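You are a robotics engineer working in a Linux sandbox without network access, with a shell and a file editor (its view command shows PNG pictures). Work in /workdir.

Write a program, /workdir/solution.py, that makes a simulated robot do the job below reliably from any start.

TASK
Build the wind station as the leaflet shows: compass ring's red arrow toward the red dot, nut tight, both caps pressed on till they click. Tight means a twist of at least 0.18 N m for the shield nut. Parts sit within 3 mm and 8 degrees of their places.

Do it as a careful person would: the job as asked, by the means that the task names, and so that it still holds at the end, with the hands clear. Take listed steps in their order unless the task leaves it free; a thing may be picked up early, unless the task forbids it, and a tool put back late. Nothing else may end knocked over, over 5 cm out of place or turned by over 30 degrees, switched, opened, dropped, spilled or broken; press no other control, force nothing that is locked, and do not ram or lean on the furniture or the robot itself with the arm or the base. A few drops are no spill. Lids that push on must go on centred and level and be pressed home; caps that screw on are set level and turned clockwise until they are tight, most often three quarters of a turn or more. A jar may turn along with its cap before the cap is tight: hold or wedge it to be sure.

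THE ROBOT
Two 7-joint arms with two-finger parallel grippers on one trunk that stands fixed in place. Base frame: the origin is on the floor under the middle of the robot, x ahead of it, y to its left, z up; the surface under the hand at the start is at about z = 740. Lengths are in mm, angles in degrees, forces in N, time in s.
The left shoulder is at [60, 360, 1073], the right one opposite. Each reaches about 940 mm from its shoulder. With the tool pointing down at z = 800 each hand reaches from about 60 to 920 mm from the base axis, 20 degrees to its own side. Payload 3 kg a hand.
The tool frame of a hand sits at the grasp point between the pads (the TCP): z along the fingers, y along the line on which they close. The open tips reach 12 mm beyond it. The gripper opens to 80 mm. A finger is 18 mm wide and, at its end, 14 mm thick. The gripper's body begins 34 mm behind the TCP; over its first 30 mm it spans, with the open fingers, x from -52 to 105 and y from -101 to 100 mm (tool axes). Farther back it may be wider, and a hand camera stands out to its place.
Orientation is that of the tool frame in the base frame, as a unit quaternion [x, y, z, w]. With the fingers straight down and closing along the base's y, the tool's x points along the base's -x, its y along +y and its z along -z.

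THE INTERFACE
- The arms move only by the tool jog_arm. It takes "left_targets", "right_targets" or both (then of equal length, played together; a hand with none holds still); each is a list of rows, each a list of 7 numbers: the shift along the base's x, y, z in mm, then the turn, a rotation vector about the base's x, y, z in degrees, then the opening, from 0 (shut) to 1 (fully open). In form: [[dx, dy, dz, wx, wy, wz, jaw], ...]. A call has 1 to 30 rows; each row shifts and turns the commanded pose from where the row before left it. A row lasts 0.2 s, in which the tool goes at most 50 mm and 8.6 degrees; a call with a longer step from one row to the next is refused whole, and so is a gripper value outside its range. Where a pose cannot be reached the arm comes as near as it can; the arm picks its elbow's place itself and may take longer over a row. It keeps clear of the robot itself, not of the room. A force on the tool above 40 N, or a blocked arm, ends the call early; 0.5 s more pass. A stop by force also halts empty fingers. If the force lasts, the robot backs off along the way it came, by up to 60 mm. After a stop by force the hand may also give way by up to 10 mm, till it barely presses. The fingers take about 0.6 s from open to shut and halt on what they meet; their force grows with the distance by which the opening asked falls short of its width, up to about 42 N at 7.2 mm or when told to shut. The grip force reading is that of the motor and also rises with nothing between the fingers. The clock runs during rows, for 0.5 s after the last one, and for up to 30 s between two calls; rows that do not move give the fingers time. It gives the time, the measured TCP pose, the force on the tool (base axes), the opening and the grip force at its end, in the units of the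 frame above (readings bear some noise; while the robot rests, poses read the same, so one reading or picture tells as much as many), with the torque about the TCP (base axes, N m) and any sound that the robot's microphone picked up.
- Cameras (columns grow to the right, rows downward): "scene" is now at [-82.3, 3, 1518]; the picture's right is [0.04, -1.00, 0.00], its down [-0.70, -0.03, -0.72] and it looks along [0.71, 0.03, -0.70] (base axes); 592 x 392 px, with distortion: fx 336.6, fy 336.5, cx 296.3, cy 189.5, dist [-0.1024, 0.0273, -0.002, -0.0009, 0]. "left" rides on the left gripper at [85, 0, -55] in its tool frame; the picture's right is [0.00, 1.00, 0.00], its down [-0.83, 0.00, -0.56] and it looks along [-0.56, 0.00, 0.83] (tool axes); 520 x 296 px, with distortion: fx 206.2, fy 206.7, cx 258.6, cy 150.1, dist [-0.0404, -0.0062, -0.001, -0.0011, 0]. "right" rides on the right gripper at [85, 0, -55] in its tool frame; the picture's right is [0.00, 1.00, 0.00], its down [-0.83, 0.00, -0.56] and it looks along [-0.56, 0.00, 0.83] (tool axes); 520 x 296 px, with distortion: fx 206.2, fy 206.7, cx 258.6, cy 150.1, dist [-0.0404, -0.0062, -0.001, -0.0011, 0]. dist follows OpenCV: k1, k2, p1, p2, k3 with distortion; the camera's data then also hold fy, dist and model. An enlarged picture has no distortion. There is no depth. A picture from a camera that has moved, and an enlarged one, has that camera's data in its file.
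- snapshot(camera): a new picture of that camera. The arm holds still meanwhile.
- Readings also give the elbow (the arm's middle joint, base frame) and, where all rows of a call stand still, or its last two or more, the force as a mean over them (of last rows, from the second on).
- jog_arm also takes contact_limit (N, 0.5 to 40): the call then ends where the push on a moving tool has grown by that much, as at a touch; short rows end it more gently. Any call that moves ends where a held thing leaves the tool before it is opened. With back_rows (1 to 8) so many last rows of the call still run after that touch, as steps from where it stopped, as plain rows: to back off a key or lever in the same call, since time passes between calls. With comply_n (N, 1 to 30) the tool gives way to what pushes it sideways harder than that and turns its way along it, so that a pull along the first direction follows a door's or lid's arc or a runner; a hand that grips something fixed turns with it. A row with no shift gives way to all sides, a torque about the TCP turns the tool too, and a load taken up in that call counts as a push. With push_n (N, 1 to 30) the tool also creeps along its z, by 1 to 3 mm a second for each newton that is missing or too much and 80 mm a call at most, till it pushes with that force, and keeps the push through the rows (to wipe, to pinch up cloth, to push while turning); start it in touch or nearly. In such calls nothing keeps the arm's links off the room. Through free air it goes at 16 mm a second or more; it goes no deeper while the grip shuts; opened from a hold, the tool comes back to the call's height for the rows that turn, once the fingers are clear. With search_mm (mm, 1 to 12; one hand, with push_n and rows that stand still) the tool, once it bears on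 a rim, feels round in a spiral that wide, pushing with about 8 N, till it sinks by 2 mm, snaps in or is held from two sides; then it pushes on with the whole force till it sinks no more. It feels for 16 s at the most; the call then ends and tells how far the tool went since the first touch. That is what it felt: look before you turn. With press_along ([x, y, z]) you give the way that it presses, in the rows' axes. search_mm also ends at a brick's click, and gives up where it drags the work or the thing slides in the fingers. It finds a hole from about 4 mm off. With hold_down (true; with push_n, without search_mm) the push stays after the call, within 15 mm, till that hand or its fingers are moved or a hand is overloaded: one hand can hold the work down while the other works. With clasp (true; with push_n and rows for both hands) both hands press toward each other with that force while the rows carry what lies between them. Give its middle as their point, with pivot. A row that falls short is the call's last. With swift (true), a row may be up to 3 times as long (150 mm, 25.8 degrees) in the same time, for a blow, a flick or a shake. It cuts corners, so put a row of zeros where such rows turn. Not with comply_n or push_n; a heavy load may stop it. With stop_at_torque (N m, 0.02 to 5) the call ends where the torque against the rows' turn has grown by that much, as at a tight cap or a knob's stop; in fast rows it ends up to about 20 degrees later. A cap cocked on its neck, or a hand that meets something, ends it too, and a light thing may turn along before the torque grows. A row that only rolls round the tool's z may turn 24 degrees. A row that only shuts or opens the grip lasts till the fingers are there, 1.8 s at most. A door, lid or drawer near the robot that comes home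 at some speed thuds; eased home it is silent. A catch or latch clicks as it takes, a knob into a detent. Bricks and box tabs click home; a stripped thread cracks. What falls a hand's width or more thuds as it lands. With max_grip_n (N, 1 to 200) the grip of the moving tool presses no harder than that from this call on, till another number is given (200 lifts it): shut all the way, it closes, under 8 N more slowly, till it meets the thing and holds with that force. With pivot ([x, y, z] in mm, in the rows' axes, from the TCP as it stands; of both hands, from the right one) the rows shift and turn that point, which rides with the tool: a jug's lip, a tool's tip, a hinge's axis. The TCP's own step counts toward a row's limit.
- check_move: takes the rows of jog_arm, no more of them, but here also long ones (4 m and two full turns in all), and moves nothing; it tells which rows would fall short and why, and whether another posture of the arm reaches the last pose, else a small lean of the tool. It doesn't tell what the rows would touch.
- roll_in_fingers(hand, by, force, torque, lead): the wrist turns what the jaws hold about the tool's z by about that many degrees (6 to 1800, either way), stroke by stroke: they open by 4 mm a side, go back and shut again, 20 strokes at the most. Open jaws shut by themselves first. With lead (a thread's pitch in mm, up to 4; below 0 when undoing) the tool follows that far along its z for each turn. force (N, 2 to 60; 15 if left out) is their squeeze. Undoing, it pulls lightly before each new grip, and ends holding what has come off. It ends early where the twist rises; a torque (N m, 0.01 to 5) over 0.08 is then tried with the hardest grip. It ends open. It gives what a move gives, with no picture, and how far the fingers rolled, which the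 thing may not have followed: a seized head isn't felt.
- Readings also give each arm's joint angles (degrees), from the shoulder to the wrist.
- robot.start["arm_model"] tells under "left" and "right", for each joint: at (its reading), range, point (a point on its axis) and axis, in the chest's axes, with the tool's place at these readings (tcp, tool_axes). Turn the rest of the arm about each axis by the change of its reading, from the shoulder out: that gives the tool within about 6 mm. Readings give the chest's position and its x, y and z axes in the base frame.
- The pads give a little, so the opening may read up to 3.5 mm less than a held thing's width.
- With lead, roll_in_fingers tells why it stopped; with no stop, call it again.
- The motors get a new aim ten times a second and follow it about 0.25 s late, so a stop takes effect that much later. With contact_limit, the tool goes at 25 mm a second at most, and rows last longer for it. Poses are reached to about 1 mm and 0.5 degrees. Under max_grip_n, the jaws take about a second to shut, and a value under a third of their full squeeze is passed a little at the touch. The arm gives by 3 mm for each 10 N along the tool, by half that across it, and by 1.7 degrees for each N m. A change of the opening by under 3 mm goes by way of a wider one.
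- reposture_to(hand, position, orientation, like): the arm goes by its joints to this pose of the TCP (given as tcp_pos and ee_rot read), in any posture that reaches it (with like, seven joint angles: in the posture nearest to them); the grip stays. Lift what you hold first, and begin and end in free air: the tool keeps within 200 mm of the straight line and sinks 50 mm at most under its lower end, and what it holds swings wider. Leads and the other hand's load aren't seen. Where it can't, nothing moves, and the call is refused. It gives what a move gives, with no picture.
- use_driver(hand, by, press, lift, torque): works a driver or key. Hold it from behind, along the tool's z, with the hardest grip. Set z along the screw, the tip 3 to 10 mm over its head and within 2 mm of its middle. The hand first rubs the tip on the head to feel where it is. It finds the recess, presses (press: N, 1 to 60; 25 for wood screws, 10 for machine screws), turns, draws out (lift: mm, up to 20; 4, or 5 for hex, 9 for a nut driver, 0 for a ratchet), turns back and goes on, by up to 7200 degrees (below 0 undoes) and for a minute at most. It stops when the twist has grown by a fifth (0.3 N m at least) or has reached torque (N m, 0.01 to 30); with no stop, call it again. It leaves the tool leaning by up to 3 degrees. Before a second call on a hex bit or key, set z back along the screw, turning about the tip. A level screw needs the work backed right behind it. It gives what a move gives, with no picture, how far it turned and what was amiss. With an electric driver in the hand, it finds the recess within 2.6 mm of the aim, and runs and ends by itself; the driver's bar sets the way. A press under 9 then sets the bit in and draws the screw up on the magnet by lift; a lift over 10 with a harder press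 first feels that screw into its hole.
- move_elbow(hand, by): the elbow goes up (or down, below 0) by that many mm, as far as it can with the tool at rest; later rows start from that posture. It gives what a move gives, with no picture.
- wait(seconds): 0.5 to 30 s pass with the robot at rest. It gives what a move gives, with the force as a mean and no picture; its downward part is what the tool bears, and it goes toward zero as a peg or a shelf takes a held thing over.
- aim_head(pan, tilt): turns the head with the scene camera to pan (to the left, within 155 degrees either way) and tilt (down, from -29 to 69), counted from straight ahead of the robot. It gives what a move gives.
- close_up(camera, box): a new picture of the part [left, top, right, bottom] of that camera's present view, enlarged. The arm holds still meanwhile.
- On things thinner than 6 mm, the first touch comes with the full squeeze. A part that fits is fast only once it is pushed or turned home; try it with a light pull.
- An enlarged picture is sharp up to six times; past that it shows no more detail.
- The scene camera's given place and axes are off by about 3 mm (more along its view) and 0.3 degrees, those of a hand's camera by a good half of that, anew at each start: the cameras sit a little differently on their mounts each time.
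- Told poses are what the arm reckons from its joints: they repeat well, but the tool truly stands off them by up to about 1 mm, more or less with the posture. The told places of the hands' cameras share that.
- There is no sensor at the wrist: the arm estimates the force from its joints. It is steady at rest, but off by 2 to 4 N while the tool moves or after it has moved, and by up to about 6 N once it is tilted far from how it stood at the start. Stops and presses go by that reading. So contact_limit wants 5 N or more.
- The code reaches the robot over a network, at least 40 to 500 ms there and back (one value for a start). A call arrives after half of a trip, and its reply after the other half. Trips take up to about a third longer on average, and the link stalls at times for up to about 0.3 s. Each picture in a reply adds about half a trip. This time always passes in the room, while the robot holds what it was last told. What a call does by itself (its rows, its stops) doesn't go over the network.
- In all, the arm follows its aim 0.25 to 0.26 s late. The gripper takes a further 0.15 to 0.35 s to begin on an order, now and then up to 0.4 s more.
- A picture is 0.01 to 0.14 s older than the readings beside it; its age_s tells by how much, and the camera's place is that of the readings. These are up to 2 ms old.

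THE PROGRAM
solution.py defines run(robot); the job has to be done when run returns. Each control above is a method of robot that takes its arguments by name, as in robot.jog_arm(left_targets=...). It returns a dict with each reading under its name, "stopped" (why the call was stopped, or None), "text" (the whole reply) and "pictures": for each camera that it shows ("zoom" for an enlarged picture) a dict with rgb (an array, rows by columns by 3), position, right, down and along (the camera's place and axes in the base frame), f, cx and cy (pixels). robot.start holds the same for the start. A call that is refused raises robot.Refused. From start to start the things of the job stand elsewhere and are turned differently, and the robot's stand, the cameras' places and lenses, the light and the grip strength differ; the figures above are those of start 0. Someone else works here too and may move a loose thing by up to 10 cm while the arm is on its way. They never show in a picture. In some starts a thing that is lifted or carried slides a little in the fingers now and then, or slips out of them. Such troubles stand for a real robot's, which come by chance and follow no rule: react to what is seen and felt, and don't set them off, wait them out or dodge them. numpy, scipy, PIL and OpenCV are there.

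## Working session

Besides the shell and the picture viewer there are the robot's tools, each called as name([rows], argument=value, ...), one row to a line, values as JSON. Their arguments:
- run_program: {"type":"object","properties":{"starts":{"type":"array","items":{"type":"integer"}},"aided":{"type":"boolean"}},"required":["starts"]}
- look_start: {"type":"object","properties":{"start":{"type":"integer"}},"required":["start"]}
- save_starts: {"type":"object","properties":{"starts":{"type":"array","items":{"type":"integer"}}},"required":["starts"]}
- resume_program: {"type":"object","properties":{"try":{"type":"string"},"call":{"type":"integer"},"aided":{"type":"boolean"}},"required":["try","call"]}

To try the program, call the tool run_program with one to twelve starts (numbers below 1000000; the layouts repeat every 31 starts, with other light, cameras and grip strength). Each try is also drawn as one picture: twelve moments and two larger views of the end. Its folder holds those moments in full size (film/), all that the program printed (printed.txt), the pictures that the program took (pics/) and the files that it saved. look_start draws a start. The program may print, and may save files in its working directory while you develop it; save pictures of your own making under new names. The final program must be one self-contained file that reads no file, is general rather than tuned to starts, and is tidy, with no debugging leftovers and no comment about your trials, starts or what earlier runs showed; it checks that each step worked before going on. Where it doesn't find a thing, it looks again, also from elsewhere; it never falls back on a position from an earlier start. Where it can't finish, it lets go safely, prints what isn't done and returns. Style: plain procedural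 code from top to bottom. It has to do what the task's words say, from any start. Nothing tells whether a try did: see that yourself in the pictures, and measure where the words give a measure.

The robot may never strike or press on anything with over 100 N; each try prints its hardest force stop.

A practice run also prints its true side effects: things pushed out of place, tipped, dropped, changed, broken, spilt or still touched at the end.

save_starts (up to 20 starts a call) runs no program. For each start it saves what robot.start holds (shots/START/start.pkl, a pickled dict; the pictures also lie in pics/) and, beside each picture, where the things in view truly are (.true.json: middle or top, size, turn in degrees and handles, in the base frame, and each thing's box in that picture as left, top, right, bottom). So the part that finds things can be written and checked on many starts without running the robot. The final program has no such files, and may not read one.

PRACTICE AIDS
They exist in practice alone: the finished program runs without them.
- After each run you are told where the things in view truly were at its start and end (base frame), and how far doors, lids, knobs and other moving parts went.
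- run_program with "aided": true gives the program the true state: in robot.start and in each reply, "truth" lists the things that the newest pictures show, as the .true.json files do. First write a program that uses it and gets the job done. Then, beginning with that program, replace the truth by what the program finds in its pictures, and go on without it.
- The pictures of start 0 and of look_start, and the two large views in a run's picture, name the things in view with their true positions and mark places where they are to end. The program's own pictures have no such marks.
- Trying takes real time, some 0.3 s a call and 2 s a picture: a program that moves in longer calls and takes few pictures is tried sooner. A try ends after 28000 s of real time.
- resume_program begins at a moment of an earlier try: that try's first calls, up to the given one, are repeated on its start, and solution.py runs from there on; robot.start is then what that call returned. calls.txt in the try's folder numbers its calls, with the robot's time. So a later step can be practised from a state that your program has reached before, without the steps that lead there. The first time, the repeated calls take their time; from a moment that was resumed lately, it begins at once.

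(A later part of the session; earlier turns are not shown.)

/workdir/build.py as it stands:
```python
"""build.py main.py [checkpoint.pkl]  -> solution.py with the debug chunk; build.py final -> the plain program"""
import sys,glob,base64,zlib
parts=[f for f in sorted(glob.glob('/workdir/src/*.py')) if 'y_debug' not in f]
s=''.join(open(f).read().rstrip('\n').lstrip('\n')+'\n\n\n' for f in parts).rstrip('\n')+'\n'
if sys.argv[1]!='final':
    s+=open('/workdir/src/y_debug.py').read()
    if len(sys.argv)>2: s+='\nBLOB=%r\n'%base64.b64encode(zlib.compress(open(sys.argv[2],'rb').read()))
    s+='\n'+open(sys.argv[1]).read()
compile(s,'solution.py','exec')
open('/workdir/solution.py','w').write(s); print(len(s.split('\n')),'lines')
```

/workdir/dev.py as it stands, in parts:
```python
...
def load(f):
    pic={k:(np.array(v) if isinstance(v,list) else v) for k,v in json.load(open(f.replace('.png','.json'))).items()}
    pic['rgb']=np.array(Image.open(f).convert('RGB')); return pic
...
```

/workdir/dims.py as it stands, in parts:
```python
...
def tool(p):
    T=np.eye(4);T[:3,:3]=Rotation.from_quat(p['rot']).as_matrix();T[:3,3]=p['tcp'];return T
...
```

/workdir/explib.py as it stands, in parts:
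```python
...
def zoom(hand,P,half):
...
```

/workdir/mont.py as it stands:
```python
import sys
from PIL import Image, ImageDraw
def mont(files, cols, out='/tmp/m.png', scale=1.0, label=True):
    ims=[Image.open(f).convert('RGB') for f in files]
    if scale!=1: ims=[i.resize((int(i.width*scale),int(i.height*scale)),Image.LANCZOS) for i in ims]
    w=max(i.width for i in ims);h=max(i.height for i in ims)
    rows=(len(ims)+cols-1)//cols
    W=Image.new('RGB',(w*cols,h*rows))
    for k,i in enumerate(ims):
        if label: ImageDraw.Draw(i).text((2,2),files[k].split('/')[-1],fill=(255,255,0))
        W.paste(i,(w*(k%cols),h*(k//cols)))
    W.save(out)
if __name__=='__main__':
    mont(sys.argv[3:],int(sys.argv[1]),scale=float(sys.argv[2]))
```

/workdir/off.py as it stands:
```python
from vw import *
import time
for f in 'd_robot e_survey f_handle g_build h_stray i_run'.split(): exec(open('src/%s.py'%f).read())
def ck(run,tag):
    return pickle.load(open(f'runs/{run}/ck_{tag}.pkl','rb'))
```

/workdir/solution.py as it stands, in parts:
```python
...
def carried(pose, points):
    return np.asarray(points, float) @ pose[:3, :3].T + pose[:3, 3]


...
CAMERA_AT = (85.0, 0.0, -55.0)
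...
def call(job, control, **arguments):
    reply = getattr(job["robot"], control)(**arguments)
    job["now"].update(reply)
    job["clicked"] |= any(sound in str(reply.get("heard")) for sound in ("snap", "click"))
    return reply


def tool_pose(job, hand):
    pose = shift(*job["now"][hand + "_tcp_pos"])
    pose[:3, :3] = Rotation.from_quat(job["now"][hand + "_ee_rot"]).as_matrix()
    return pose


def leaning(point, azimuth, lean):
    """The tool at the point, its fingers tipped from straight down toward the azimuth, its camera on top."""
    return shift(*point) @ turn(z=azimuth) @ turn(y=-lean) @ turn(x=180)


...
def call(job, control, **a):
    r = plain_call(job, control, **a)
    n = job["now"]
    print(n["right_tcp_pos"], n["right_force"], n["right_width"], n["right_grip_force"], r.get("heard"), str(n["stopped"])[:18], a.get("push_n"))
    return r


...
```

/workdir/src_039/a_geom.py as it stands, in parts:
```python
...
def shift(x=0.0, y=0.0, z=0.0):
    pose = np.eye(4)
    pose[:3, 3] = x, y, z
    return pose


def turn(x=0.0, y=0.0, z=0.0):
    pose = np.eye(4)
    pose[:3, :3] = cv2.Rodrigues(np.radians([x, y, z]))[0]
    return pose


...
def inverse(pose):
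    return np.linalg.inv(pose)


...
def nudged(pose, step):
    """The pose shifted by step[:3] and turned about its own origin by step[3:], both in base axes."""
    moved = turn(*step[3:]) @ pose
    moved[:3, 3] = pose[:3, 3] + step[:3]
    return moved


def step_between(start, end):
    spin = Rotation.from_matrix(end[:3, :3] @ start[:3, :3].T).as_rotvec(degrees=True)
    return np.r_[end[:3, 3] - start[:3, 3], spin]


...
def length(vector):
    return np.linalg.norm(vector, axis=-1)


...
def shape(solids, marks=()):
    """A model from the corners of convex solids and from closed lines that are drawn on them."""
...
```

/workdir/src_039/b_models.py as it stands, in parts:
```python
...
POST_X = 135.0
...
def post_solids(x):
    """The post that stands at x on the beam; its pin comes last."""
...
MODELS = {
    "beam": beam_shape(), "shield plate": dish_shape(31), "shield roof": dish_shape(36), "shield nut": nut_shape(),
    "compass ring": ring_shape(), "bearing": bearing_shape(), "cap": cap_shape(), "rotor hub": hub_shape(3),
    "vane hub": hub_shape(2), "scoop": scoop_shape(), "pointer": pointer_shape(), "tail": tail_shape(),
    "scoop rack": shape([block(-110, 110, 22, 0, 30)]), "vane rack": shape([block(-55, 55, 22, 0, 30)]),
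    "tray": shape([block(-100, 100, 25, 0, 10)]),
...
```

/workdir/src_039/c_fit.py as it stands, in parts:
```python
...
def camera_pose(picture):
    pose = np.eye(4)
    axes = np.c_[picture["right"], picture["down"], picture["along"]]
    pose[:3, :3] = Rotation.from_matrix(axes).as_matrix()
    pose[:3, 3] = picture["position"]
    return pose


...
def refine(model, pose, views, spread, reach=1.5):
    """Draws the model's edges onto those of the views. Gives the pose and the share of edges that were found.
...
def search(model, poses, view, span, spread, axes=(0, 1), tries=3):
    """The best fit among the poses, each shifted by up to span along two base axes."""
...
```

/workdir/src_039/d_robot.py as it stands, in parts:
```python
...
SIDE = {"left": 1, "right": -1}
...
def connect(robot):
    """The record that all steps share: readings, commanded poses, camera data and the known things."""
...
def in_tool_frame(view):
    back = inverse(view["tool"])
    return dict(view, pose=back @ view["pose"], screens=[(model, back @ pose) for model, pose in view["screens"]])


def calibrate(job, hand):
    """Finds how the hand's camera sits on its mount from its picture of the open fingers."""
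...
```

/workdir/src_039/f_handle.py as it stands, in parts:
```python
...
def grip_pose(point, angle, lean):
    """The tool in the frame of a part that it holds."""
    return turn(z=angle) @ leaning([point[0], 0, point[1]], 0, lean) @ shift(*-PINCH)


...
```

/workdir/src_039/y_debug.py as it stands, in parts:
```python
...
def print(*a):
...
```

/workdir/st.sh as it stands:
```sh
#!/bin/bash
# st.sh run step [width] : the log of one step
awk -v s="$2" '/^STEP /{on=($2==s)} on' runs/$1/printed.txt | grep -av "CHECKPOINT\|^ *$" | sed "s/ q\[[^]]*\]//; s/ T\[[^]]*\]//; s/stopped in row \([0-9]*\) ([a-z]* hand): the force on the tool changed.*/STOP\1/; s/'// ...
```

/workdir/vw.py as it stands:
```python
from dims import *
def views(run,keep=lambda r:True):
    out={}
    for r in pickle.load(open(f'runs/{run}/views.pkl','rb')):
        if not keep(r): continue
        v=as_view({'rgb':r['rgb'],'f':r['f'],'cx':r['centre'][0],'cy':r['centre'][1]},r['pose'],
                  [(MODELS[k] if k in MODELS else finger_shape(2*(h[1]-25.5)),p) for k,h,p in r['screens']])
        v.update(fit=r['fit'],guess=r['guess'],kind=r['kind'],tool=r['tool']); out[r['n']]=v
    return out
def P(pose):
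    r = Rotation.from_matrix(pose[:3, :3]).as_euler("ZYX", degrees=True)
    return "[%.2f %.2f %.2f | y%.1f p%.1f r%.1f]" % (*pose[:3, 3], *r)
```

resume_program(try="041_start9032", call=330)

```text
start 9032: the program crashed; ended at 704 s after 14 calls; force stops 0; side effects: wind cap1 is still touched; picture: runs/043_start9032/film.png
truly, at the start (base frame, mm): spindle bearing middle [618.0, 85.0, 753.0], turned -89.0 degrees; spindle bearing middle [619.0, 35.0, 753.0], turned -89.0 degrees; rotor hub middle [671.0, 155.0, 752.0], turned -91.0 degrees; wind scoop middle [675.0, 268.0, 775.0], turned 101.0 degrees; wind scoop middle [749.0, 283.0, 775.0], turned 101.0 degrees; wind scoop middle [822.0, 297.0, 775.0], turned 101.0 degrees; compass ring middle [616.0, -174.0, 745.0], turned -63.0 degrees; vane hub middle [665.0, -280.0, 752.0], turned -75.0 degrees; vane tail middle [843.0, -402.0, 785.0], turned -69.0 degrees; vane pointer middle [783.0, -413.0, 768.0], turned -69.0 degrees; shield plate middle [716.0, 66.0, 751.0], turned -96.0 degrees; shield plate middle [723.0, -23.0, 751.0], turned -87.0 degrees; shield plate middle [727.0, -132.0, 751.0], turned -107.0 degrees; shield roof middle [765.0, -258.0, 751.0], turned -87.0 degrees; spindle cap middle [620.0, -15.0, 758.0], turned -89.0 degrees; spindle cap middle [622.0, -65.0, 758.0], turned -89.0 degrees
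truly, at the end (base frame, mm): spindle bearing middle [829.0, 104.0, 809.0], turned -89.0 degrees; spindle bearing middle [830.0, -166.0, 809.0], turned -128.0 degrees; rotor hub middle [825.0, 105.0, 825.0], turned 165.0 degrees; wind scoop middle [675.0, 268.0, 775.0], turned 101.0 degrees; wind scoop middle [749.0, 283.0, 775.0], turned 101.0 degrees; wind scoop middle [822.0, 297.0, 775.0], turned 101.0 degrees; compass ring middle [830.0, -166.0, 783.0], turned 90.0 degrees; vane hub middle [830.0, -166.0, 825.0], turned 15.0 degrees; vane tail middle [843.0, -402.0, 785.0], turned -69.0 degrees; vane pointer middle [783.0, -413.0, 768.0], turned -69.0 degrees; shield plate middle [830.0, -31.0, 812.0], turned -111.0 degrees; shield plate middle [830.0, -31.0, 794.0], turned -87.0 degrees; shield plate middle [830.0, -31.0, 776.0], turned -102.0 degrees; shield roof middle [830.0, -31.0, 830.0], turned -64.0 degrees; spindle cap middle [621.0, -15.0, 758.0], turned -89.0 degrees; spindle cap middle [835.0, -165.0, 850.0], turned -50.0 degrees
[837.8, -163.3, 875.8] [-0.2, -0.3, 1.0] 30.0 0.1 None None None
[838.1, -163.3, 901.3] [0.5, 0.8, 0.8] 80.0 0.1 None None None
[833.0, -165.0, 877.7] [1.4, 0.0, 1.3] 0.0 16.0 None None None
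[832.9, -165.1, 876.4] [0.6, -0.1, 1.0] 0.0 15.1 None None None
[832.9, -165.3, 872.3] [0.0, 0.2, 1.7] 0.0 15.4 None stopped in row 6 ( None
[833.8, -165.0, 871.5] [-3.2, -1.1, 18.5] 0.0 15.3 None None 18
[831.8, -165.8, 887.2] [0.8, 0.8, 0.8] 0.0 15.6 None None None
[833.0, -165.5, 877.2] [1.1, 0.4, 1.3] 0.0 15.5 None None None
[833.4, -165.4, 872.4] [1.1, 0.4, 2.8] 0.0 15.2 None stopped in row 6 ( None
[833.9, -165.6, 871.7] [-3.4, -2.0, 24.1] 0.0 15.1 None None 25
[832.2, -165.4, 883.9] [1.0, -0.1, 0.9] 0.0 15.4 None None None
[833.1, -165.2, 876.5] [1.3, 0.1, 0.9] 0.0 15.5 None None None
[833.3, -165.3, 872.4] [0.9, -0.2, 2.0] 0.0 15.6 None stopped in row 6 ( None
Traceback (most recent call last):
  File "solution.py", line 1980, in run
    clicks_home(job, hand, {"pose": shift(830.5, -166, 838)})
    ~~~~~~~~~~~^^^^^^^^^^^^^^^^^^^^^^^^^^^^^^^^^^^^^^^^^^^^^^
  File "solution.py", line 1242, in clicks_home
    press(job, hand, force)
    ~~~~~^^^^^^^^^^^^^^^^^^
  File "solution.py", line 601, in press
    play(job, hand, [job["aim"][hand]] * 5, push_n=force, press_along=[0, 0, -1], **options)
    ~~~~^^^^^^^^^^^^^^^^^^^^^^^^^^^^^^^^^^^^^^^^^^^^^^^^^^^^^^^^^^^^^^^^^^^^^^^^^^^^^^^^^^^^
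  File "solution.py", line 564, in play
    reply = call(job, "jog_arm", **{hand + "_targets": rows[begin:begin + 30]}, **options)
  File "solution.py", line 1968, in call
    r = plain_call(job, control, **a)
  File "solution.py", line 496, in call
    reply = getattr(job["robot"], control)(**arguments)
Refused: 32 is not a number from 1 to 30
```

```bash
cd /workdir && P=runs/041_start9032/pics; python3 mont.py 2 1 $P/371_zoom.png $P/373_zoom.png $P/396_zoom.png $P/384_zoom.png && cp /tmp/m.png /tmp/cap.png; python3 - <<'EOF'
import json, numpy as np
for n in (371,373,396):
    d=json.load(open(f'/workdir/runs/041_start9032/pics/{n}_zoom.json')); print(n,{k:(np.round(v,3).tolist() if not isinstance(v,str) else v) for k,v in d.items()})
EOF
```

```text
371 {'position': [896.8, -146.5, 954.5], 'right': [0.265, -0.964, 0.0], 'down': [-0.927, -0.255, 0.274], 'along': [-0.264, -0.073, -0.962], 'f': 783.9, 'cx': 257.0, 'cy': -132.7, 'age_s': 0.071}
373 {'position': [899.6, -145.4, 956.5], 'right': [0.265, -0.964, 0.002], 'down': [-0.93, -0.255, 0.265], 'along': [-0.255, -0.072, -0.964], 'f': 797.3, 'cx': 257.6, 'cy': -151.1, 'age_s': 0.09}
396 {'position': [892.2, 87.4, 956.4], 'right': [-0.259, -0.966, 0.001], 'down': [-0.928, 0.249, 0.278], 'along': [-0.268, 0.071, -0.961], 'f': 770.9, 'cx': 274.6, 'cy': -137.1, 'age_s': 0.072}
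```

View /tmp/cap.png

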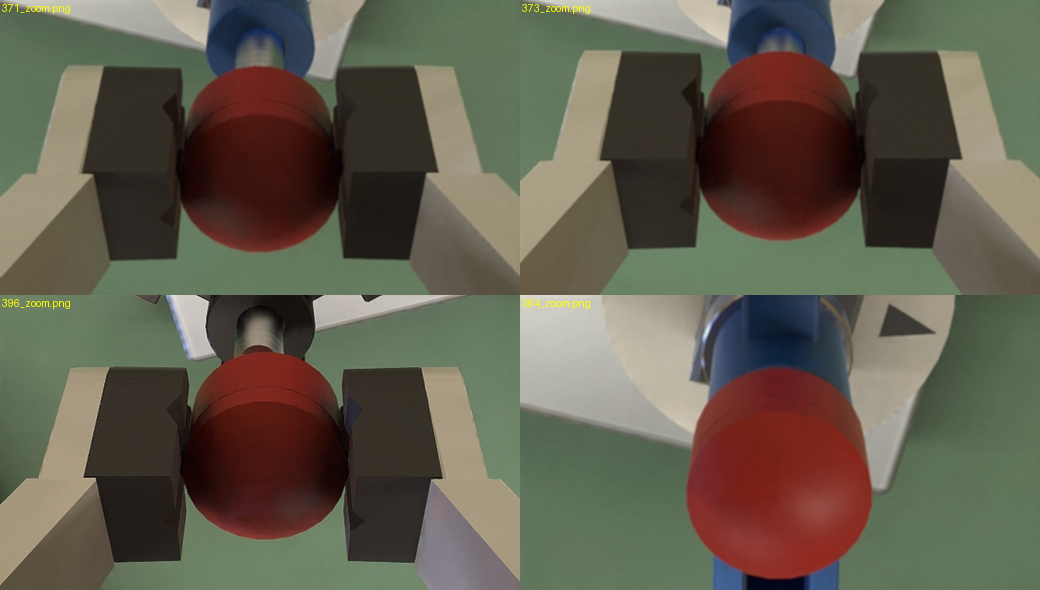

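save_starts(starts=[9032])

```text
shots/9032: start.pkl, pics/000_scene.true.json, pics/000_right.true.json, pics/000_left.true.json
```

```bash
cd /workdir && cat > fk.py <<'EOF'
from off import *
import json, glob
from PIL import Image
def pic(run, n):
    d = json.load(open(f'runs/{run}/pics/{n:03d}_zoom.json')); d['rgb'] = np.array(Image.open(f'runs/{run}/pics/{n:03d}_zoom.png').convert('RGB')); return d
def PP(pose):
    r = Rotation.from_matrix(pose[:3, :3]).as_euler("ZYX", degrees=True)
    return "[%.1f %.1f %.1f | y%.0f p%.1f r%.1f]" % (*pose[:3, 3], *r)
class Fake:
    def __init__(s, run, start): s.run, s.start, s.next = run, pickle.load(open(f'shots/{start}/start.pkl', 'rb')), None
    def close_up(s, **k): return {'pictures': {'zoom': pic(s.run, s.next)}}
if __name__ == '__main__':
    run = '041_start9032'; R = Fake(run, 9032); job = connect(R); hand = 'right'
    ns = sorted(int(f.split('/')[-1][:3]) for f in glob.glob(f'runs/{run}/pics/*zoom.png'))
    move = lambda *a, **k: None
    R.next = ns[1]; calibrate(job, hand)
    def V(n, w):
        R.next = n; job['now'][hand + '_width'] = w; return close_up(job, hand, [[600, 0, 700]], 5)
    M = MODELS['cap']
    v = V(364, 80); pose, s = search(M, [shift(622, -65, 750)], v, 10, (5, 5, 0.3, 0, 0, 0)); print('pick', PP(pose), s, 'tool', PP(v['tool']))
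    held = inverse(grip_pose((0, 6.5), 0, 18)); print('nominal', PP(held))
    v = V(369, 20.3); v['screens'] += [(M, v['tool'] @ held)]
    beam = shift(830, -31, 740) @ turn(z=-90)
    pose, s = search(shape(post_solids(POST_X)[-1:]), [beam], dict(v, screens=v['screens'] + [(MODELS['vane hub'], shift(830, -166, 812) @ turn(z=15))]), 4, (3, 3, 0, 0, 0, 0)); print('pin', PP(pose @ shift(135)), s, 'tool', PP(v['tool']))
    for n in (371, 373):
        v = V(n, 20.3); view = in_tool_frame(v); print(n, 'tool', PP(v['tool']), 'cap if nominal', PP(v['tool'] @ inverse(grip_pose((0, 6.5), 0, 18))))
        loose = (3, 0.6, 3, 1, 6, 1)
        poses = [nudged(held, [0, 0, 0, 0, tip, 0]) for tip in range(-36, 37, 6)]
        fits = [search(M, [held], view, 0.8, (0.6, 0.6, 0.4, 1, 0.7, 1)), search(M, [held], view, 0.8, loose), search(M, poses, view, 10, loose, (0, 2), 8)]
        for p, s in fits: print('   ', PP(p), round(s, 2), PP(v['tool'] @ p))
EOF
python3 fk.py
```

```text
Traceback (most recent call last):
  File "/workdir/fk.py", line 16, in <module>
    R.next = ns[1]; calibrate(job, hand)
                    ~~~~~~~~~^^^^^^^^^^^
  File "<string>", line 197, in calibrate
  File "<string>", line 128, in move
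  File "<string>", line 124, in feel
  File "<string>", line 101, in play
  File "<string>", line 33, in call
AttributeError: 'Fake' object has no attribute 'jog_arm'
```

```bash
cd /workdir && sed -i 's/^    move = lambda \*a, \*\*k: None/    import off; off.move = lambda *a, **k: None/' fk.py && python3 fk.py; for r in 036_start43 036_start48; do ./st.sh $r 15 170 | grep FIT; done
```

```text
pick [623.8 -65.9 749.7 | y0 p0.0 r0.0] 0.8831394871551833 tool [625.7 -65.9 816.4 | y-30 p-18.2 r180.0]
nominal [-7.5 -0.0 15.0 | y-0 p-18.0 r180.0]
pin [832.6 -164.6 740.0 | y-90 p0.0 r0.0] 0.7519264694244142 tool [791.2 -176.0 879.8 | y15 p-18.4 r-180.0]
371 tool [837.0 -163.3 876.9 | y15 p-18.4 r-180.0] cap if nominal [834.7 -163.9 860.3 | y15 p-0.4 r0.0]
    [-7.8 0.6 15.0 | y0 p-18.3 r178.9] 0.45 [834.6 -164.5 860.2 | y15 p-0.1 r-1.1]
    [-7.6 0.6 14.5 | y-0 p-19.4 r178.9] 0.45 [834.7 -164.6 860.7 | y15 p1.0 r-1.1]
    [-11.0 -0.0 15.0 | y-0 p-18.8 r180.0] 0.88 [831.6 -164.8 859.1 | y15 p0.4 r0.0]
373 tool [840.5 -162.2 878.3 | y15 p-18.9 r179.9] cap if nominal [838.4 -162.8 861.7 | y15 p-0.9 r-0.1]
    [-8.1 -0.2 15.0 | y-0 p-17.8 r-179.8] 0.41 [837.8 -162.8 861.5 | y15 p-1.1 r0.1]
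    [-7.2 -0.2 14.6 | y-0 p-16.7 r-180.0] 0.43 [838.5 -162.6 862.1 | y15 p-2.2 r-0.1]
    [-11.0 0.0 15.0 | y-0 p-18.8 r179.9] 0.88 [835.2 -163.6 860.6 | y15 p-0.1 r-0.2]
FIT 93 cap 0.83 [618.88 -73.33 749.82 | y0.0 p0.0 r0.0] d=[-0.7,-0.2,-0.2,0.0,0.0,0.0] none
FIT 94 other 0.65 [829.12 -32.34 738.10 | y-90.2 p0.0 r0.0] d=[0.0,0.1,0.0,0.0,0.0,0.0] none
FIT 95 other 0.78 [829.07 -32.32 738.10 | y-90.2 p0.0 r0.0] d=[-0.0,0.0,0.0,0.0,0.0,0.0] none
FIT 96 cap 0.83 [-8.29 0.03 15.00 | y31.0 p-15.6 r170.5] d=[-0.6,-0.5,0.6,-0.1,-0.4,-0.1] none
FIT 97 cap 0.83 [-8.58 0.03 15.17 | y31.1 p-15.8 r170.4] d=[-0.8,-0.5,0.8,-0.1,-0.6,-0.0] none
FIT 98 cap 0.84 [-8.56 0.04 15.16 | y31.1 p-15.7 r170.4] d=[-0.8,-0.5,0.8,-0.1,-0.6,-0.0] none
FIT 96 cap 0.85 [648.27 -99.61 749.68 | y0.0 p0.0 r0.0] d=[2.1,0.7,-0.3,0.0,0.0,0.0] none
FIT 97 other 0.60 [829.02 -33.23 739.05 | y-90.1 p0.0 r0.0] d=[-0.1,0.1,0.0,0.0,0.0,0.0] none
FIT 98 other 0.81 [829.02 -33.15 739.05 | y-90.1 p0.0 r0.0] d=[-0.0,0.1,0.0,0.0,0.0,0.0] none
FIT 99 cap 0.88 [-8.45 0.01 15.30 | y-15.7 p-17.6 r-175.2] d=[-1.1,-0.1,0.2,0.1,-0.2,0.0] none
FIT 100 cap 0.87 [-8.57 0.00 15.38 | y-15.7 p-17.7 r-175.2] d=[-1.3,-0.1,0.3,0.1,-0.4,0.0] none
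FIT 101 cap 0.87 [-8.55 0.00 15.37 | y-15.7 p-17.7 r-175.2] d=[-1.3,-0.1,0.3,0.1,-0.3,0.0] none
```

```bash
cd /workdir && cat > fk2.py <<'EOF'
from fk import *
import off; off.move = lambda *a, **k: None
np.set_printoptions(precision=2, suppress=True)
run = '041_start9032'; R = Fake(run, 9032); job = connect(R)
ns = sorted(int(f.split('/')[-1][:3]) for f in glob.glob(f'runs/{run}/pics/*zoom.png'))
for hand, n in (('left', ns[0]), ('right', ns[1])):
    R.next = n; calibrate(job, hand)
    print(hand, 'width', job['now'][hand+'_width'], 'bias', job['bias'][hand][:3,3], 'cam in tool', (job['mount'][hand] @ job['fix'][hand])[:3,3], step_between(np.eye(4), job['fix'][hand]))
def V(n, w):
    R.next = n; job['now'][hand + '_width'] = w; return close_up(job, hand, [[600, 0, 700]], 5)
vs = [V(n, 80) for n in ns[8:10]]
pose, _ = search(MODELS["beam"], [shift(830,-30,740)@turn(z=-90)], vs[0], 18, (9, 9, 0, 0, 0, 1))
print('beam', PP(refine(MODELS["beam"], pose, vs, (3, 3, 1, 0, 0, 1), 2.0)[0]))
out=[]
for d in sorted(glob.glob('runs/03[346]_start*')):
    j = ck(d[5:], '04'); j = j.get('job', j)
    out.append(np.r_[(j['mount']['right'] @ j['fix']['right'])[:3,3], j['bias']['right'][:3,3], j['beam']['pose'][:3,3]])
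out=np.array(out); print(out.mean(0), out.std(0), out.min(0), out.max(0), sep='\n')
EOF
python3 fk2.py
```

```text
left width 80.0 bias [ 1.   -0.88 -0.6 ] cam in tool [ 84.53   1.52 -55.17] [ 1.52  0.48  0.12 -0.   -0.01 -0.03]
right width 80.0 bias [ 1.31 -0.13  1.37] cam in tool [ 84.55  -0.4  -57.4 ] [-0.4   1.72 -1.73  0.    0.03  0.07]
beam [831.6 -28.8 739.8 | y-90 p0.0 r0.0]
[ 84.91  -0.04 -54.81   0.12  -0.     0.58 829.85 -29.9  739.57]
[1.61 1.16 1.43 0.24 0.23 0.11 0.55 0.5  0.48]
[ 81.78  -2.5  -57.94  -0.5   -0.4    0.4  828.77 -30.82 738.36]
[ 89.64   2.51 -51.92   0.5    0.4    0.8  831.15 -28.53 740.47]
```

```bash
cd /workdir && cat > fk3.py <<'EOF'
from fk import *
np.set_printoptions(precision=2, suppress=True)
for d in sorted(glob.glob('shots/*'), key=lambda s:int(s[6:]))[-7:]:
    job = connect(Fake('', d[6:])); print(d, job['bias']['left'][:3,3], job['bias']['right'][:3,3], job['now']['right_tcp_pos'])
for r in ('041_start9032','040_start9032'):
    print([ (f.split('/')[-1], json.load(open(f))['position']) for f in sorted(glob.glob(f'runs/{r}/pics/00[0-2]*.json'))])
print(pickle.load(open('shots/9032/start.pkl','rb'))['pictures']['right']['position'])
EOF
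python3 fk3.py
```

```text
shots/31 [-0.7  0.7 -0.4] [0.01 0.27 0.27] [516.5, -232.5, 1046.2]
shots/38 [ 0.4 -0.6 -0.5] [ 0.1 -0.3  0.8] [524.2, -239.7, 1040.5]
shots/62 [ 1.    0.57 -0.6 ] [0.4 0.2 0.5] [604.0, -267.1, 1016.7]
shots/69 [ 0.91  0.37 -0.43] [ 0.1 -0.2  0.3] [567.1, -374.5, 1003.3]
shots/100 [-0.9  -0.43 -0.7 ] [-0.3  0.   0.4] [444.9, -291.0, 1009.0]
shots/131 [-1.1  0.5 -0.4] [-0.3  -0.03  0.4 ] [470.2, -263.8, 1047.6]
shots/9032 [ 1.   -0.88 -0.6 ] [ 1.31 -0.13  1.37] [528.8, -247.9, 995.6]
[('000_left.json', [414.0, 126.3, 1065.6]), ('000_right.json', [442.6, -247.6, 1049.4]), ('000_scene.json', [-81.7, 0.5, 1518.9])]
[('000_left.json', [414.0, 126.3, 1065.6]), ('000_right.json', [442.6, -247.6, 1049.4]), ('000_scene.json', [-81.7, 0.5, 1518.9])]
[ 442.6 -247.6 1049.4]
```

```bash
cd /workdir && cat > fk3.py <<'EOF'
from fk import *
np.set_printoptions(precision=2, suppress=True, linewidth=200)
rows=[]
for d in sorted(glob.glob('shots/*'), key=lambda s:int(s[6:])):
    job = connect(Fake('', d[6:])); s=job['now']
    m = job['mount']['right']
    rows.append((int(d[6:]), job['bias']['right'][:3,3], np.degrees(Rotation.from_matrix(m[:3,:3]).as_rotvec()), s['right_ee_rot'], np.array(s['right_joint angles']).round(0)))
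rows.sort(key=lambda r: length(r[1]))
for r in rows[:2]+rows[-4:]: print(*r)
print({k:(v if k not in('rgb',) else 0) for k,v in s['pictures']['right'].items()})
EOF
python3 fk3.py
```

```text
69 [ 0.1 -0.2  0.3] [-26.73 -26.84  87.06] [0.0, 1.0, 0.0, 0.0] [ -2.  -2.   0. 132.  -0.  50.  -2.]
31 [0.01 0.27 0.27] [-26.92 -26.81  87.03] [0.001, 1.0, 0.0, -0.001] [  9. -11.   7. 135.   2.  56.  14.]
6 [0.4 0.1 0.7] [-26.78 -26.78  87.12] [0.0, 1.0, 0.0, 0.0] [  5.  10.   2. 117.  -0.  53.   7.]
38 [ 0.1 -0.3  0.8] [-26.87 -26.74  87.04] [0.0, 1.0, 0.0, 0.0] [  9. -10.   6. 134.   1.  55.  14.]
10 [0.3 0.3 0.8] [-26.75 -26.75  87.04] [0.0, 1.0, 0.0, 0.0] [  8. -21.   7. 138.   3.  63.  14.]
9032 [ 1.31 -0.13  1.37] [-26.87 -26.81  86.99] [0.001, 1.0, 0.0, -0.001] [  8.  -5.   5. 137.   1.  49.  13.]
{'position': array([ 442.6, -247.6, 1049.4]), 'right': array([0., 1., 0.]), 'down': array([ 0.83, -0.  ,  0.56]), 'along': array([ 0.56, -0.  , -0.83]), 'f': 206.2, 'cx': 258.6, 'cy': 150.1, 'fy': 206.7, 'dist': array([-0.04, -0.01, -0.  , -0.  ,  0.  ]), 'model': 'radial', 'age_s': 0.072, 'rgb': 0}
```

```bash
cd /workdir && cat > fk3.py <<'EOF'
from fk import *
import re
np.set_printoptions(precision=2, suppress=True, linewidth=200)
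job = connect(Fake('', 9032))
fs = sorted(glob.glob('runs/042_start9032/pics/*zoom.json'))[-3:]
for f, tcp in zip(fs, ([839.4,-162.8,859.0],[838.9,-162.7,840.6],[838.6,-162.6,843.0])):
    d = json.load(open(f)); tool = camera_pose(d) @ inverse(job['mount']['right']); print(f[-14:], np.array(tcp) - tool[:3,3])
EOF
python3 fk3.py; grep -n "bias" src/*.py | cut -c1-60; ls /tmp/*.py /workdir/*.py | tr '\n' ' '; grep -l bias /workdir/*.py
```

```text
/378_zoom.json [-1.46 -0.74  1.04]
/382_zoom.json [-1.19 -0.65  0.99]
/385_zoom.json [-1.24 -0.71  1.  ]
src/d_robot.py:15:           "shoulder": {}, "stretch": {}, 
src/d_robot.py:27:        job["bias"][hand] = shift(*carried
src/d_robot.py:28:        job["mount"][hand] = inverse(tool_
src/d_robot.py:184:    tool = job["bias"][camera] @ camera_p
/tmp/d.py /tmp/h_side.py /tmp/p.py /tmp/p1.py /workdir/bs.py /workdir/build.py /workdir/callno.py /workdir/d1.py /workdir/d10.py /workdir/d11.py /workdir/d12.py /workdir/d13.py /workdir/d14.py /workdir/d15.py /workdir/d16.py /workdir/d17.py /workdir/d18.py /workdir/d19.py /workdir/d2.py /workdir/d20.py /workdir/d21.py /workdir/d22.py /workdir/d23.py /workdir/d24.py /workdir/d25.py /workdir/d26.py /workdir/d27.py /workdir/d28.py /workdir/d29.py /workdir/d3.py /workdir/d30.py /workdir/d31.py /workdir/d32.py /workdir/d33.py /workdir/d34.py /workdir/d35.py /workdir/d36.py /workdir/d37.py /workdir/d38.py /workdir/d39.py /workdir/d4.py /workdir/d40.py /workdir/d41.py /workdir/d42.py /workdir/d43.py /workdir/d44.py /workdir/d45.py /workdir/d46.py /workdir/d47.py /workdir/d5.py /workdir/d50.py /workdir/d51.py /workdir/d52.py /workdir/d53.py /workdir/d54.py /workdir/d6.py /workdir/d7.py /workdir/d8.py /workdir/d9.py /workdir/dev.py /workdir/dims.py /workdir/dr.py /workdir/e.py /workdir/e0.py /workdir/e1.py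 /workdir/e2.py /workdir/e3.py /workdir/e4.py /workdir/e5.py /workdir/ed.py /workdir/ex.py /workdir/exams.py /workdir/explib.py /workdir/fk.py /workdir/fk2.py /workdir/fk3.py /workdir/inj.py /workdir/lint.py /workdir/loc.py /workdir/mock.py /workdir/mont.py /workdir/nuts.py /workdir/off.py /workdir/probe.py /workdir/rr.py /workdir/rr2.py /workdir/sits.py /workdir/solution.py /workdir/solution_039.py /workdir/solution_041.py /workdir/t1.py /workdir/vw.py /workdir/fk2.py
/workdir/solution.py
/workdir/solution_039.py
/workdir/solution_041.py
```

```bash
cd /workdir && grep -n "def views" -A8 vw.py | cut -c1-170; cat > bz.py <<'EOF'
from off import *
import re, glob, sys
np.set_printoptions(precision=2, suppress=True, linewidth=200, sign=' ', floatmode='fixed')
for run in sys.argv[1:]:
    j = ck(run, '04'); j = j.get('job', j)
    last, at = None, {}
    for line in open(f'runs/{run}/printed.txt'):
        m = re.match(r'\s*[\d.]+ ([lr]) jog \[([^\]]*)\]', line)
        if m: last = (m[1], np.array(eval(m[2])))
        m = re.match(r'\s*FIT (\d+)', line)
        if m: at[int(m[1])] = last
    V = views(run, lambda v: True); V = V.values() if isinstance(V, dict) else V
    for hand in SIDE:
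        A, b = [], []
        for v in V:
            if v['tool'] is not None and at[v['n']][0] == hand[0]:
                raw = inverse(j['bias'][hand]) @ v['tool']; d = at[v['n']][1] - raw[:3, 3]
                if length(d) < 5: A.append(np.c_[np.eye(3), raw[:3, :3]]); b.append(d)
        A, b = np.vstack(A), np.hstack(b); x = np.linalg.lstsq(A, b, rcond=None)[0]
        print(run, hand[0], 'bias', j['bias'][hand][:3, 3], 'base', x[:3], 'tool', x[3:], 'rms %.2f' % (A @ x - b).std(), 'mean', b.reshape(-1, 3).mean(0))
EOF
python3 bz.py 034_start194 034_start193 036_start43 036_start44
```

```text
2:def views(run,keep=lambda r:True):
3-    out={}
4-    for r in pickle.load(open(f'runs/{run}/views.pkl','rb')):
5-        if not keep(r): continue
6-        v=as_view({'rgb':r['rgb'],'f':r['f'],'cx':r['centre'][0],'cy':r['centre'][1]},r['pose'],
7-                  [(MODELS[k] if k in MODELS else finger_shape(2*(h[1]-25.5)),p) for k,h,p in r['screens']])
8-        v.update(fit=r['fit'],guess=r['guess'],kind=r['kind'],tool=r['tool']); out[r['n']]=v
9-    return out
10-def P(pose):Traceback (most recent call last):
  File "/workdir/bz.py", line 16, in <module>
    if v['tool'] is not None and at[v['n']][0] == hand[0]:
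                                    ~^^^^^
KeyError: 'n'
```

```bash
cd /workdir && sed -i "s/^    V = views.*/    V = pickle.load(open(f'runs\/{run}\/views.pkl','rb'))/" bz.py && python3 bz.py 034_start194 034_start193 036_start43 036_start44 036_start50
```

```text
034_start194 l bias [ 0.70  0.50 -0.40] base [ 0.81  0.37 -0.52] tool [-0.06  0.07 -0.16] rms 0.18 mean [ 0.73  0.32 -0.38]
034_start194 r bias [ 0.40  0.19  0.50] base [ 0.13 -0.05  0.45] tool [-0.05  0.13 -0.02] rms 0.20 mean [ 0.09 -0.16  0.44]
034_start193 l bias [ 0.60  0.80 -0.40] base [ 0.49  1.08 -0.59] tool [ 0.11 -0.10  0.02] rms 0.19 mean [ 0.55  1.15 -0.58]
034_start193 r bias [ 0.50  0.30  0.40] base [ 0.31  0.35  0.25] tool [ 0.08 -0.05 -0.07] rms 0.20 mean [ 0.34  0.38  0.35]
036_start43 l bias [-1.10 -0.10 -0.30] base [-0.93 -0.27 -0.73] tool [-0.04  0.07 -0.35] rms 0.19 mean [-1.06 -0.31 -0.41]
036_start43 r bias [-0.29 -0.11  0.57] base [-0.21 -0.02  0.30] tool [-0.05  0.03 -0.25] rms 0.19 mean [-0.35 -0.06  0.50]
036_start44 l bias [-0.50  1.20 -0.50] base [-0.52  1.08 -0.71] tool [-0.05 -0.04 -0.42] rms 0.21 mean [-0.65  1.12 -0.32]
036_start44 r bias [ 0.40  0.30  0.80] base [-0.15  0.33  0.67] tool [-0.07 -0.01 -0.10] rms 0.18 mean [-0.24  0.34  0.72]
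036_start50 l bias [ 1.30 -0.20 -0.50] base [ 0.98 -0.05 -0.29] tool [-0.07  0.07  0.26] rms 0.18 mean [ 1.01 -0.10 -0.56]
036_start50 r bias [ 0.20  0.13  0.60] base [ 0.31 -0.07  0.52] tool [-0.14  0.04 -0.05] rms 0.17 mean [ 0.20 -0.11  0.50]
```

```bash
cd /workdir && python3 build.py final && cat >> solution.py <<'EOF'


def run(robot):
    np.set_printoptions(precision=1, suppress=True)
    job = {"robot": robot, "now": dict(robot.start), "clicked": False, "aim": {}, "gap": {"right": 80}, "shoulder": {"right": np.array([60., -360, 1073])}}
    hand = "right"
    job["aim"][hand] = tool_pose(job, hand)
    def obs(tag):
        p = robot.close_up(camera=hand, box=[200, 90, 320, 170])["pictures"]["zoom"]
        print(tag, job["now"]["clock"], carried(tool_pose(job, hand), CAMERA_AT) - p["position"])
    obs("start")
    for x, y, az, lean in ((640, -480, -170, 0), (640, -480, -90, 0), (640, -480, -10, 0), (640, -480, -10, 40), (700, -170, 15, 18), (700, -170, -75, 0), (700, -170, -165, 0), (529, -248, -179, 0)):
        move(job, hand, leaning([x, y, 980], az, lean))
        obs((x, y, az, lean))
    for _ in range(3):
        call(job, "wait", seconds=30)
        obs("wait")
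EOF
```

```text
1964 lines
```

resume_program(try="041_start9032", call=1)

```text
start 9032: the program ran to its end; ended at 118 s after 23 calls; force stops 0; side effects: none; picture: runs/045_start9032/film.png
truly, at the start (base frame, mm): spindle bearing middle [618.0, 85.0, 753.0], turned -89.0 degrees; spindle bearing middle [619.0, 35.0, 753.0], turned -89.0 degrees; rotor hub middle [671.0, 155.0, 752.0], turned -91.0 degrees; wind scoop middle [675.0, 268.0, 775.0], turned 101.0 degrees; wind scoop middle [749.0, 283.0, 775.0], turned 101.0 degrees; wind scoop middle [822.0, 297.0, 775.0], turned 101.0 degrees; compass ring middle [616.0, -174.0, 745.0], turned -63.0 degrees; vane hub middle [665.0, -280.0, 752.0], turned -75.0 degrees; vane tail middle [843.0, -402.0, 785.0], turned -69.0 degrees; vane pointer middle [783.0, -413.0, 768.0], turned -69.0 degrees; shield plate middle [716.0, 66.0, 751.0], turned -96.0 degrees; shield plate middle [723.0, -23.0, 751.0], turned -87.0 degrees; shield plate middle [727.0, -132.0, 751.0], turned -107.0 degrees; shield roof middle [765.0, -258.0, 751.0], turned -87.0 degrees; spindle cap middle [620.0, -15.0, 758.0], turned -89.0 degrees; spindle cap middle [622.0, -65.0, 758.0], turned -89.0 degrees
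truly, at the end (base frame, mm): spindle bearing middle [618.0, 85.0, 753.0], turned -89.0 degrees; spindle bearing middle [619.0, 35.0, 753.0], turned -89.0 degrees; rotor hub middle [671.0, 155.0, 752.0], turned -91.0 degrees; wind scoop middle [675.0, 268.0, 775.0], turned 101.0 degrees; wind scoop middle [749.0, 283.0, 775.0], turned 101.0 degrees; wind scoop middle [822.0, 297.0, 775.0], turned 101.0 degrees; compass ring middle [616.0, -174.0, 745.0], turned -63.0 degrees; vane hub middle [665.0, -280.0, 752.0], turned -75.0 degrees; vane tail middle [843.0, -402.0, 785.0], turned -69.0 degrees; vane pointer middle [783.0, -413.0, 768.0], turned -69.0 degrees; shield plate middle [716.0, 66.0, 751.0], turned -96.0 degrees; shield plate middle [723.0, -23.0, 751.0], turned -87.0 degrees; shield plate middle [727.0, -132.0, 751.0], turned -107.0 degrees; shield roof middle [765.0, -258.0, 751.0], turned -87.0 degrees; spindle cap middle [620.0, -15.0, 758.0], turned -89.0 degrees; spindle cap middle [622.0, -65.0, 758.0], turned -89.0 degrees
start 5.4 [ 1.3 -0.1  1.4]
(640, -480, -170, 0) 7.9 [1.4 0.  1.4]
(640, -480, -90, 0) 10.8 [0.3 1.1 1.2]
(640, -480, -10, 0) 13.7 [-1.1  0.   1.4]
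(640, -480, -10, 40) 15.6 [-1.6 -0.   0.3]
(700, -170, 15, 18) 18.0 [-1.6 -0.4  1. ]
(700, -170, -75, 0) 21.3 [-0.2  1.3  1.5]
(700, -170, -165, 0) 24.4 [1.1 0.2 1.4]
(529, -248, -179, 0) 26.3 [ 1.5 -0.3  1.3]
wait 56.9 [ 1.7 -0.2  1.3]
wait 87.6 [ 1.7 -0.2  1.3]
wait 118.3 [ 1.7 -0.2  1.3]
```

save_starts(starts=[301,523,1023,2048,3104,4035,5028,6021,7014,8008,10025,11023,12017,412,634,745])

```text
shots/301: start.pkl, pics/000_scene.true.json, pics/000_right.true.json, pics/000_left.true.json
shots/523: start.pkl, pics/000_scene.true.json, pics/000_right.true.json, pics/000_left.true.json
shots/1023: start.pkl, pics/000_scene.true.json, pics/000_right.true.json, pics/000_left.true.json
shots/2048: start.pkl, pics/000_scene.true.json, pics/000_right.true.json, pics/000_left.true.json
shots/3104: start.pkl, pics/000_scene.true.json, pics/000_right.true.json, pics/000_left.true.json
shots/4035: start.pkl, pics/000_scene.true.json, pics/000_right.true.json, pics/000_left.true.json
shots/5028: start.pkl, pics/000_scene.true.json, pics/000_right.true.json, pics/000_left.true.json
shots/6021: start.pkl, pics/000_scene.true.json, pics/000_right.true.json, pics/000_left.true.json
shots/7014: start.pkl, pics/000_scene.true.json, pics/000_right.true.json, pics/000_left.true.json
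shots/8008: start.pkl, pics/000_scene.true.json, pics/000_right.true.json, pics/000_left.true.json
shots/10025: start.pkl, pics/000_scene.true.json, pics/000_right.true.json, pics/000_left.true.json
shots/11023: start.pkl, pics/000_scene.true.json, pics/000_right.true.json, pics/000_left.true.json
shots/12017: start.pkl, pics/000_scene.true.json, pics/000_right.true.json, pics/000_left.true.json
shots/412: start.pkl, pics/000_scene.true.json, pics/000_right.true.json, pics/000_left.true.json
shots/634: start.pkl, pics/000_scene.true.json, pics/000_right.true.json, pics/000_left.true.json
shots/745: start.pkl, pics/000_scene.true.json, pics/000_right.true.json, pics/000_left.true.json
```

```bash
cd /workdir && python3 - <<'EOF'
from fk import *
np.set_printoptions(precision=1, suppress=True, linewidth=200)
print('; '.join('%d %s %s' % (n, *connect(Fake('', n))['bias'].values().__iter__().__class__ and [b[:3,3] for b in connect(Fake('', n))['bias'].values()]) for n in [301, 523, 1023, 2048, 3104, 4035, 5028, 6021, 7014, 8008, 10025, 11023, 12017, 412, 634, 745]))
EOF
```

```text
  File "<stdin>", line 3
    print('; '.join('%d %s %s' % (n, *connect(Fake('', n))['bias'].values().__iter__().__class__ and [b[:3,3] for b in connect(Fake('', n))['bias'].values()]) for n in [301, 523, 1023, 2048, 3104, 4035, 5028, 6021, 7014, 8008, 10025, 11023, 12017, 412, 634, 745]))
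                                                                                                 ^^^
SyntaxError: invalid syntax
```

```bash
cd /workdir && python3 - <<'EOF'
from fk import *
np.set_printoptions(precision=1, suppress=True, linewidth=200)
for n in [301, 523, 1023, 2048, 3104, 4035, 5028, 6021, 7014, 8008, 10025, 11023, 12017, 412, 634, 745]:
    j = connect(Fake('', n)); p = j['now']['pictures']
    print(n, j['bias']['left'][:3,3], j['bias']['right'][:3,3], p['right']['f'], p['scene']['f'], p['scene']['position'])
EOF
```

```text
301 [-0.1 -1.2 -0.6] [ 0.9 -0.1  1. ] 206.2 332.1 [ -80.9   -4.1 1520.5]
523 [-0.5 -0.7 -0.5] [-0.1  0.3  0.4] 206.2 278.0 [ -80.7   -1.4 1520.8]
1023 [-0.6  0.9 -0.3] [0.  0.4 0.4] 206.2 276.7 [ -82.7   -8.6 1517.7]
2048 [ 0.  -1.  -0.3] [-0.2  0.2  0.4] 206.2 262.5 [ -75.8  -17.4 1537.4]
3104 [ 0.4 -0.7 -0.6] [ 0.1 -0.3  0.8] 206.2 321.5 [ -81.6    1.3 1519. ]
4035 [ 0.5 -0.8 -0.6] [ 0.1 -0.1  0.6] 206.2 352.7 [ -80.9    2.3 1520.5]
5028 [ 0.5  0.8 -0.3] [ 0.4 -0.   0.7] 206.2 284.0 [ -81.1   -4.  1520.2]
6021 [ 0.1  1.  -0.8] [0.3 0.3 0.7] 206.2 291.8 [ -81.    -2.6 1520.2]
7014 [-1.   1.  -0.8] [-0.1  0.3  0.9] 206.2 258.9 [ -81.4    2.4 1519.4]
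8008 [-1.2  0.2 -0.4] [-0.3  0.   0.6] 206.2 285.0 [ -81.1   -2.3 1520. ]
10025 [ 0.4  0.9 -0.3] [0.1 0.1 0.6] 206.2 343.4 [ -82.3  -12.1 1519.4]
11023 [ 1.5  0.  -0.7] [ 0.4 -0.3  0.9] 206.2 305.8 [ -81.9  -10.5 1519.6]
12017 [ 0.  -0.9 -0.1] [-0.1 -0.4  0.4] 206.2 265.4 [ -82.6   -8.1 1517.9]
412 [-1.1 -0.2 -0.4] [-0.3  0.2  0.5] 206.2 296.7 [ -82.2   -7.7 1518.6]
634 [-1.   1.  -0.5] [-0.   0.   0.6] 206.2 320.0 [ -81.7   -3.7 1519. ]
745 [-0.5 -0.4 -0.4] [ 0.1 -0.4  0.5] 206.2 354.3 [ -82.1    1.9 1518. ]
```

```bash
cd /workdir && cat > bz2.py <<'EOF'
from off import *
import re, glob
E=[]
for d in sorted(glob.glob('runs/03[46]_start*')):
    run=d[5:]; last, at = {}, {}
    for line in open(f'runs/{run}/printed.txt'):
        m = re.match(r'\s*[\d.]+ ([lr]) \w+ \[([^\]]*)\]', line)
        if m: last[m[1]] = np.array(eval(m[2]))
        m = re.match(r'\s*FIT (\d+)', line)
        if m: at[int(m[1])] = dict(last)
    for v in pickle.load(open(f'runs/{run}/views.pkl','rb')):
        if v['tool'] is not None: E.append((min(length(p - v['tool'][:3,3]) for p in at[v['n']].values()), run, v['n'], v['kind']))
E.sort(); print(len(E), np.percentile([e[0] for e in E],[50,90,99]).round(2), [(round(float(e[0]),1),)+e[1:] for e in E[-4:]])
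EOF
python3 bz2.py
```

```text
Traceback (most recent call last):
  File "/workdir/bz2.py", line 1, in <module>
    from off import *
  File "/workdir/off.py", line 1, in <module>
    from vw import *
  File "/workdir/vw.py", line 1, in <module>
    from dims import *
  File "/workdir/dims.py", line 1, in <module>
    from dev import *
  File "/workdir/dev.py", line 2, in <module>
    from PIL import Image
  File "/workdir/bz2.py", line 8, in <module>
    if m: last[m[1]] = np.array(eval(m[2]))
                       ^^
NameError: name 'np' is not defined
```

```bash
cd /workdir && mv bz2.py bzb.py && rm -f __pycache__/bz2* && python3 bzb.py
```

```text
3519 [  0.45   0.84 135.17] [(219.9, '036_start52', 85, 'rotor hub'), (220.1, '034_start195', 85, 'vane hub'), (220.3, '034_start195', 92, 'vane hub'), (220.6, '034_start188', 119, 'scoop')]
```

```bash
cd /workdir && sed -i 's/^E.sort();/E=[e for e in E if e[0]<40]; E.sort();/' bzb.py && python3 bzb.py; grep -n "bias\|CAMERA_AT" src/*.py e4.py e0.py | cut -c1-150; grep -n "def camera_pose" -A14 src/*.py | cut -d- -f3- | cut -c1-150
```

```text
3405 [0.44 0.78 1.36] [(1.8, '034_start195', 145, 'pointer'), (1.8, '034_start196', 66, 'other'), (1.8, '034_start196', 67, 'other'), (1.8, '036_start53', 136, 'tail')]
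src/d_robot.py:6:CAMERA_AT = (85.0, 0.0, -55.0)
src/d_robot.py:15:           "shoulder": {}, "stretch": {}, "lens": {}, "mount": {}, "bias": {}, "fix": {}}
src/d_robot.py:27:        job["bias"][hand] = shift(*carried(tool_pose(job, hand), CAMERA_AT) - job["mount"][hand][:3, 3])
src/d_robot.py:28:        job["mount"][hand] = inverse(tool_pose(job, hand)) @ job["bias"][hand] @ job["mount"][hand]
src/d_robot.py:184:    tool = job["bias"][camera] @ camera_pose(picture) @ inverse(job["mount"][camera])
src/c_fit.py:4:def camera_pose(picture):
    pose = np.eye(4)
    axes = np.c_[picture["right"], picture["down"], picture["along"]]
    pose[:3, :3] = Rotation.from_matrix(axes).as_matrix()
    pose[:3, 3] = picture["position"]
    return pose


def as_view(picture, pose, screens=()):
    """A close-up with its camera's pose and the (model, pose) pairs that may stand in front of things."""
    rgb = np.asarray(picture["rgb"], np.float32)
    tone = np.log(cv2.GaussianBlur(rgb, (0, 0), 0.9) + 60) * 100
    grain = np.median(length(tone[2::3, ::3] - tone[:-2:3, ::3])) / 2
    return {"rgb": rgb, "tone": tone, "faint": 0.7 + 1.5 * grain, "pose": pose, "f": picture["f"],
            "centre": np.array([picture["cx"], picture["cy"]]), "screens": list(screens)}
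```

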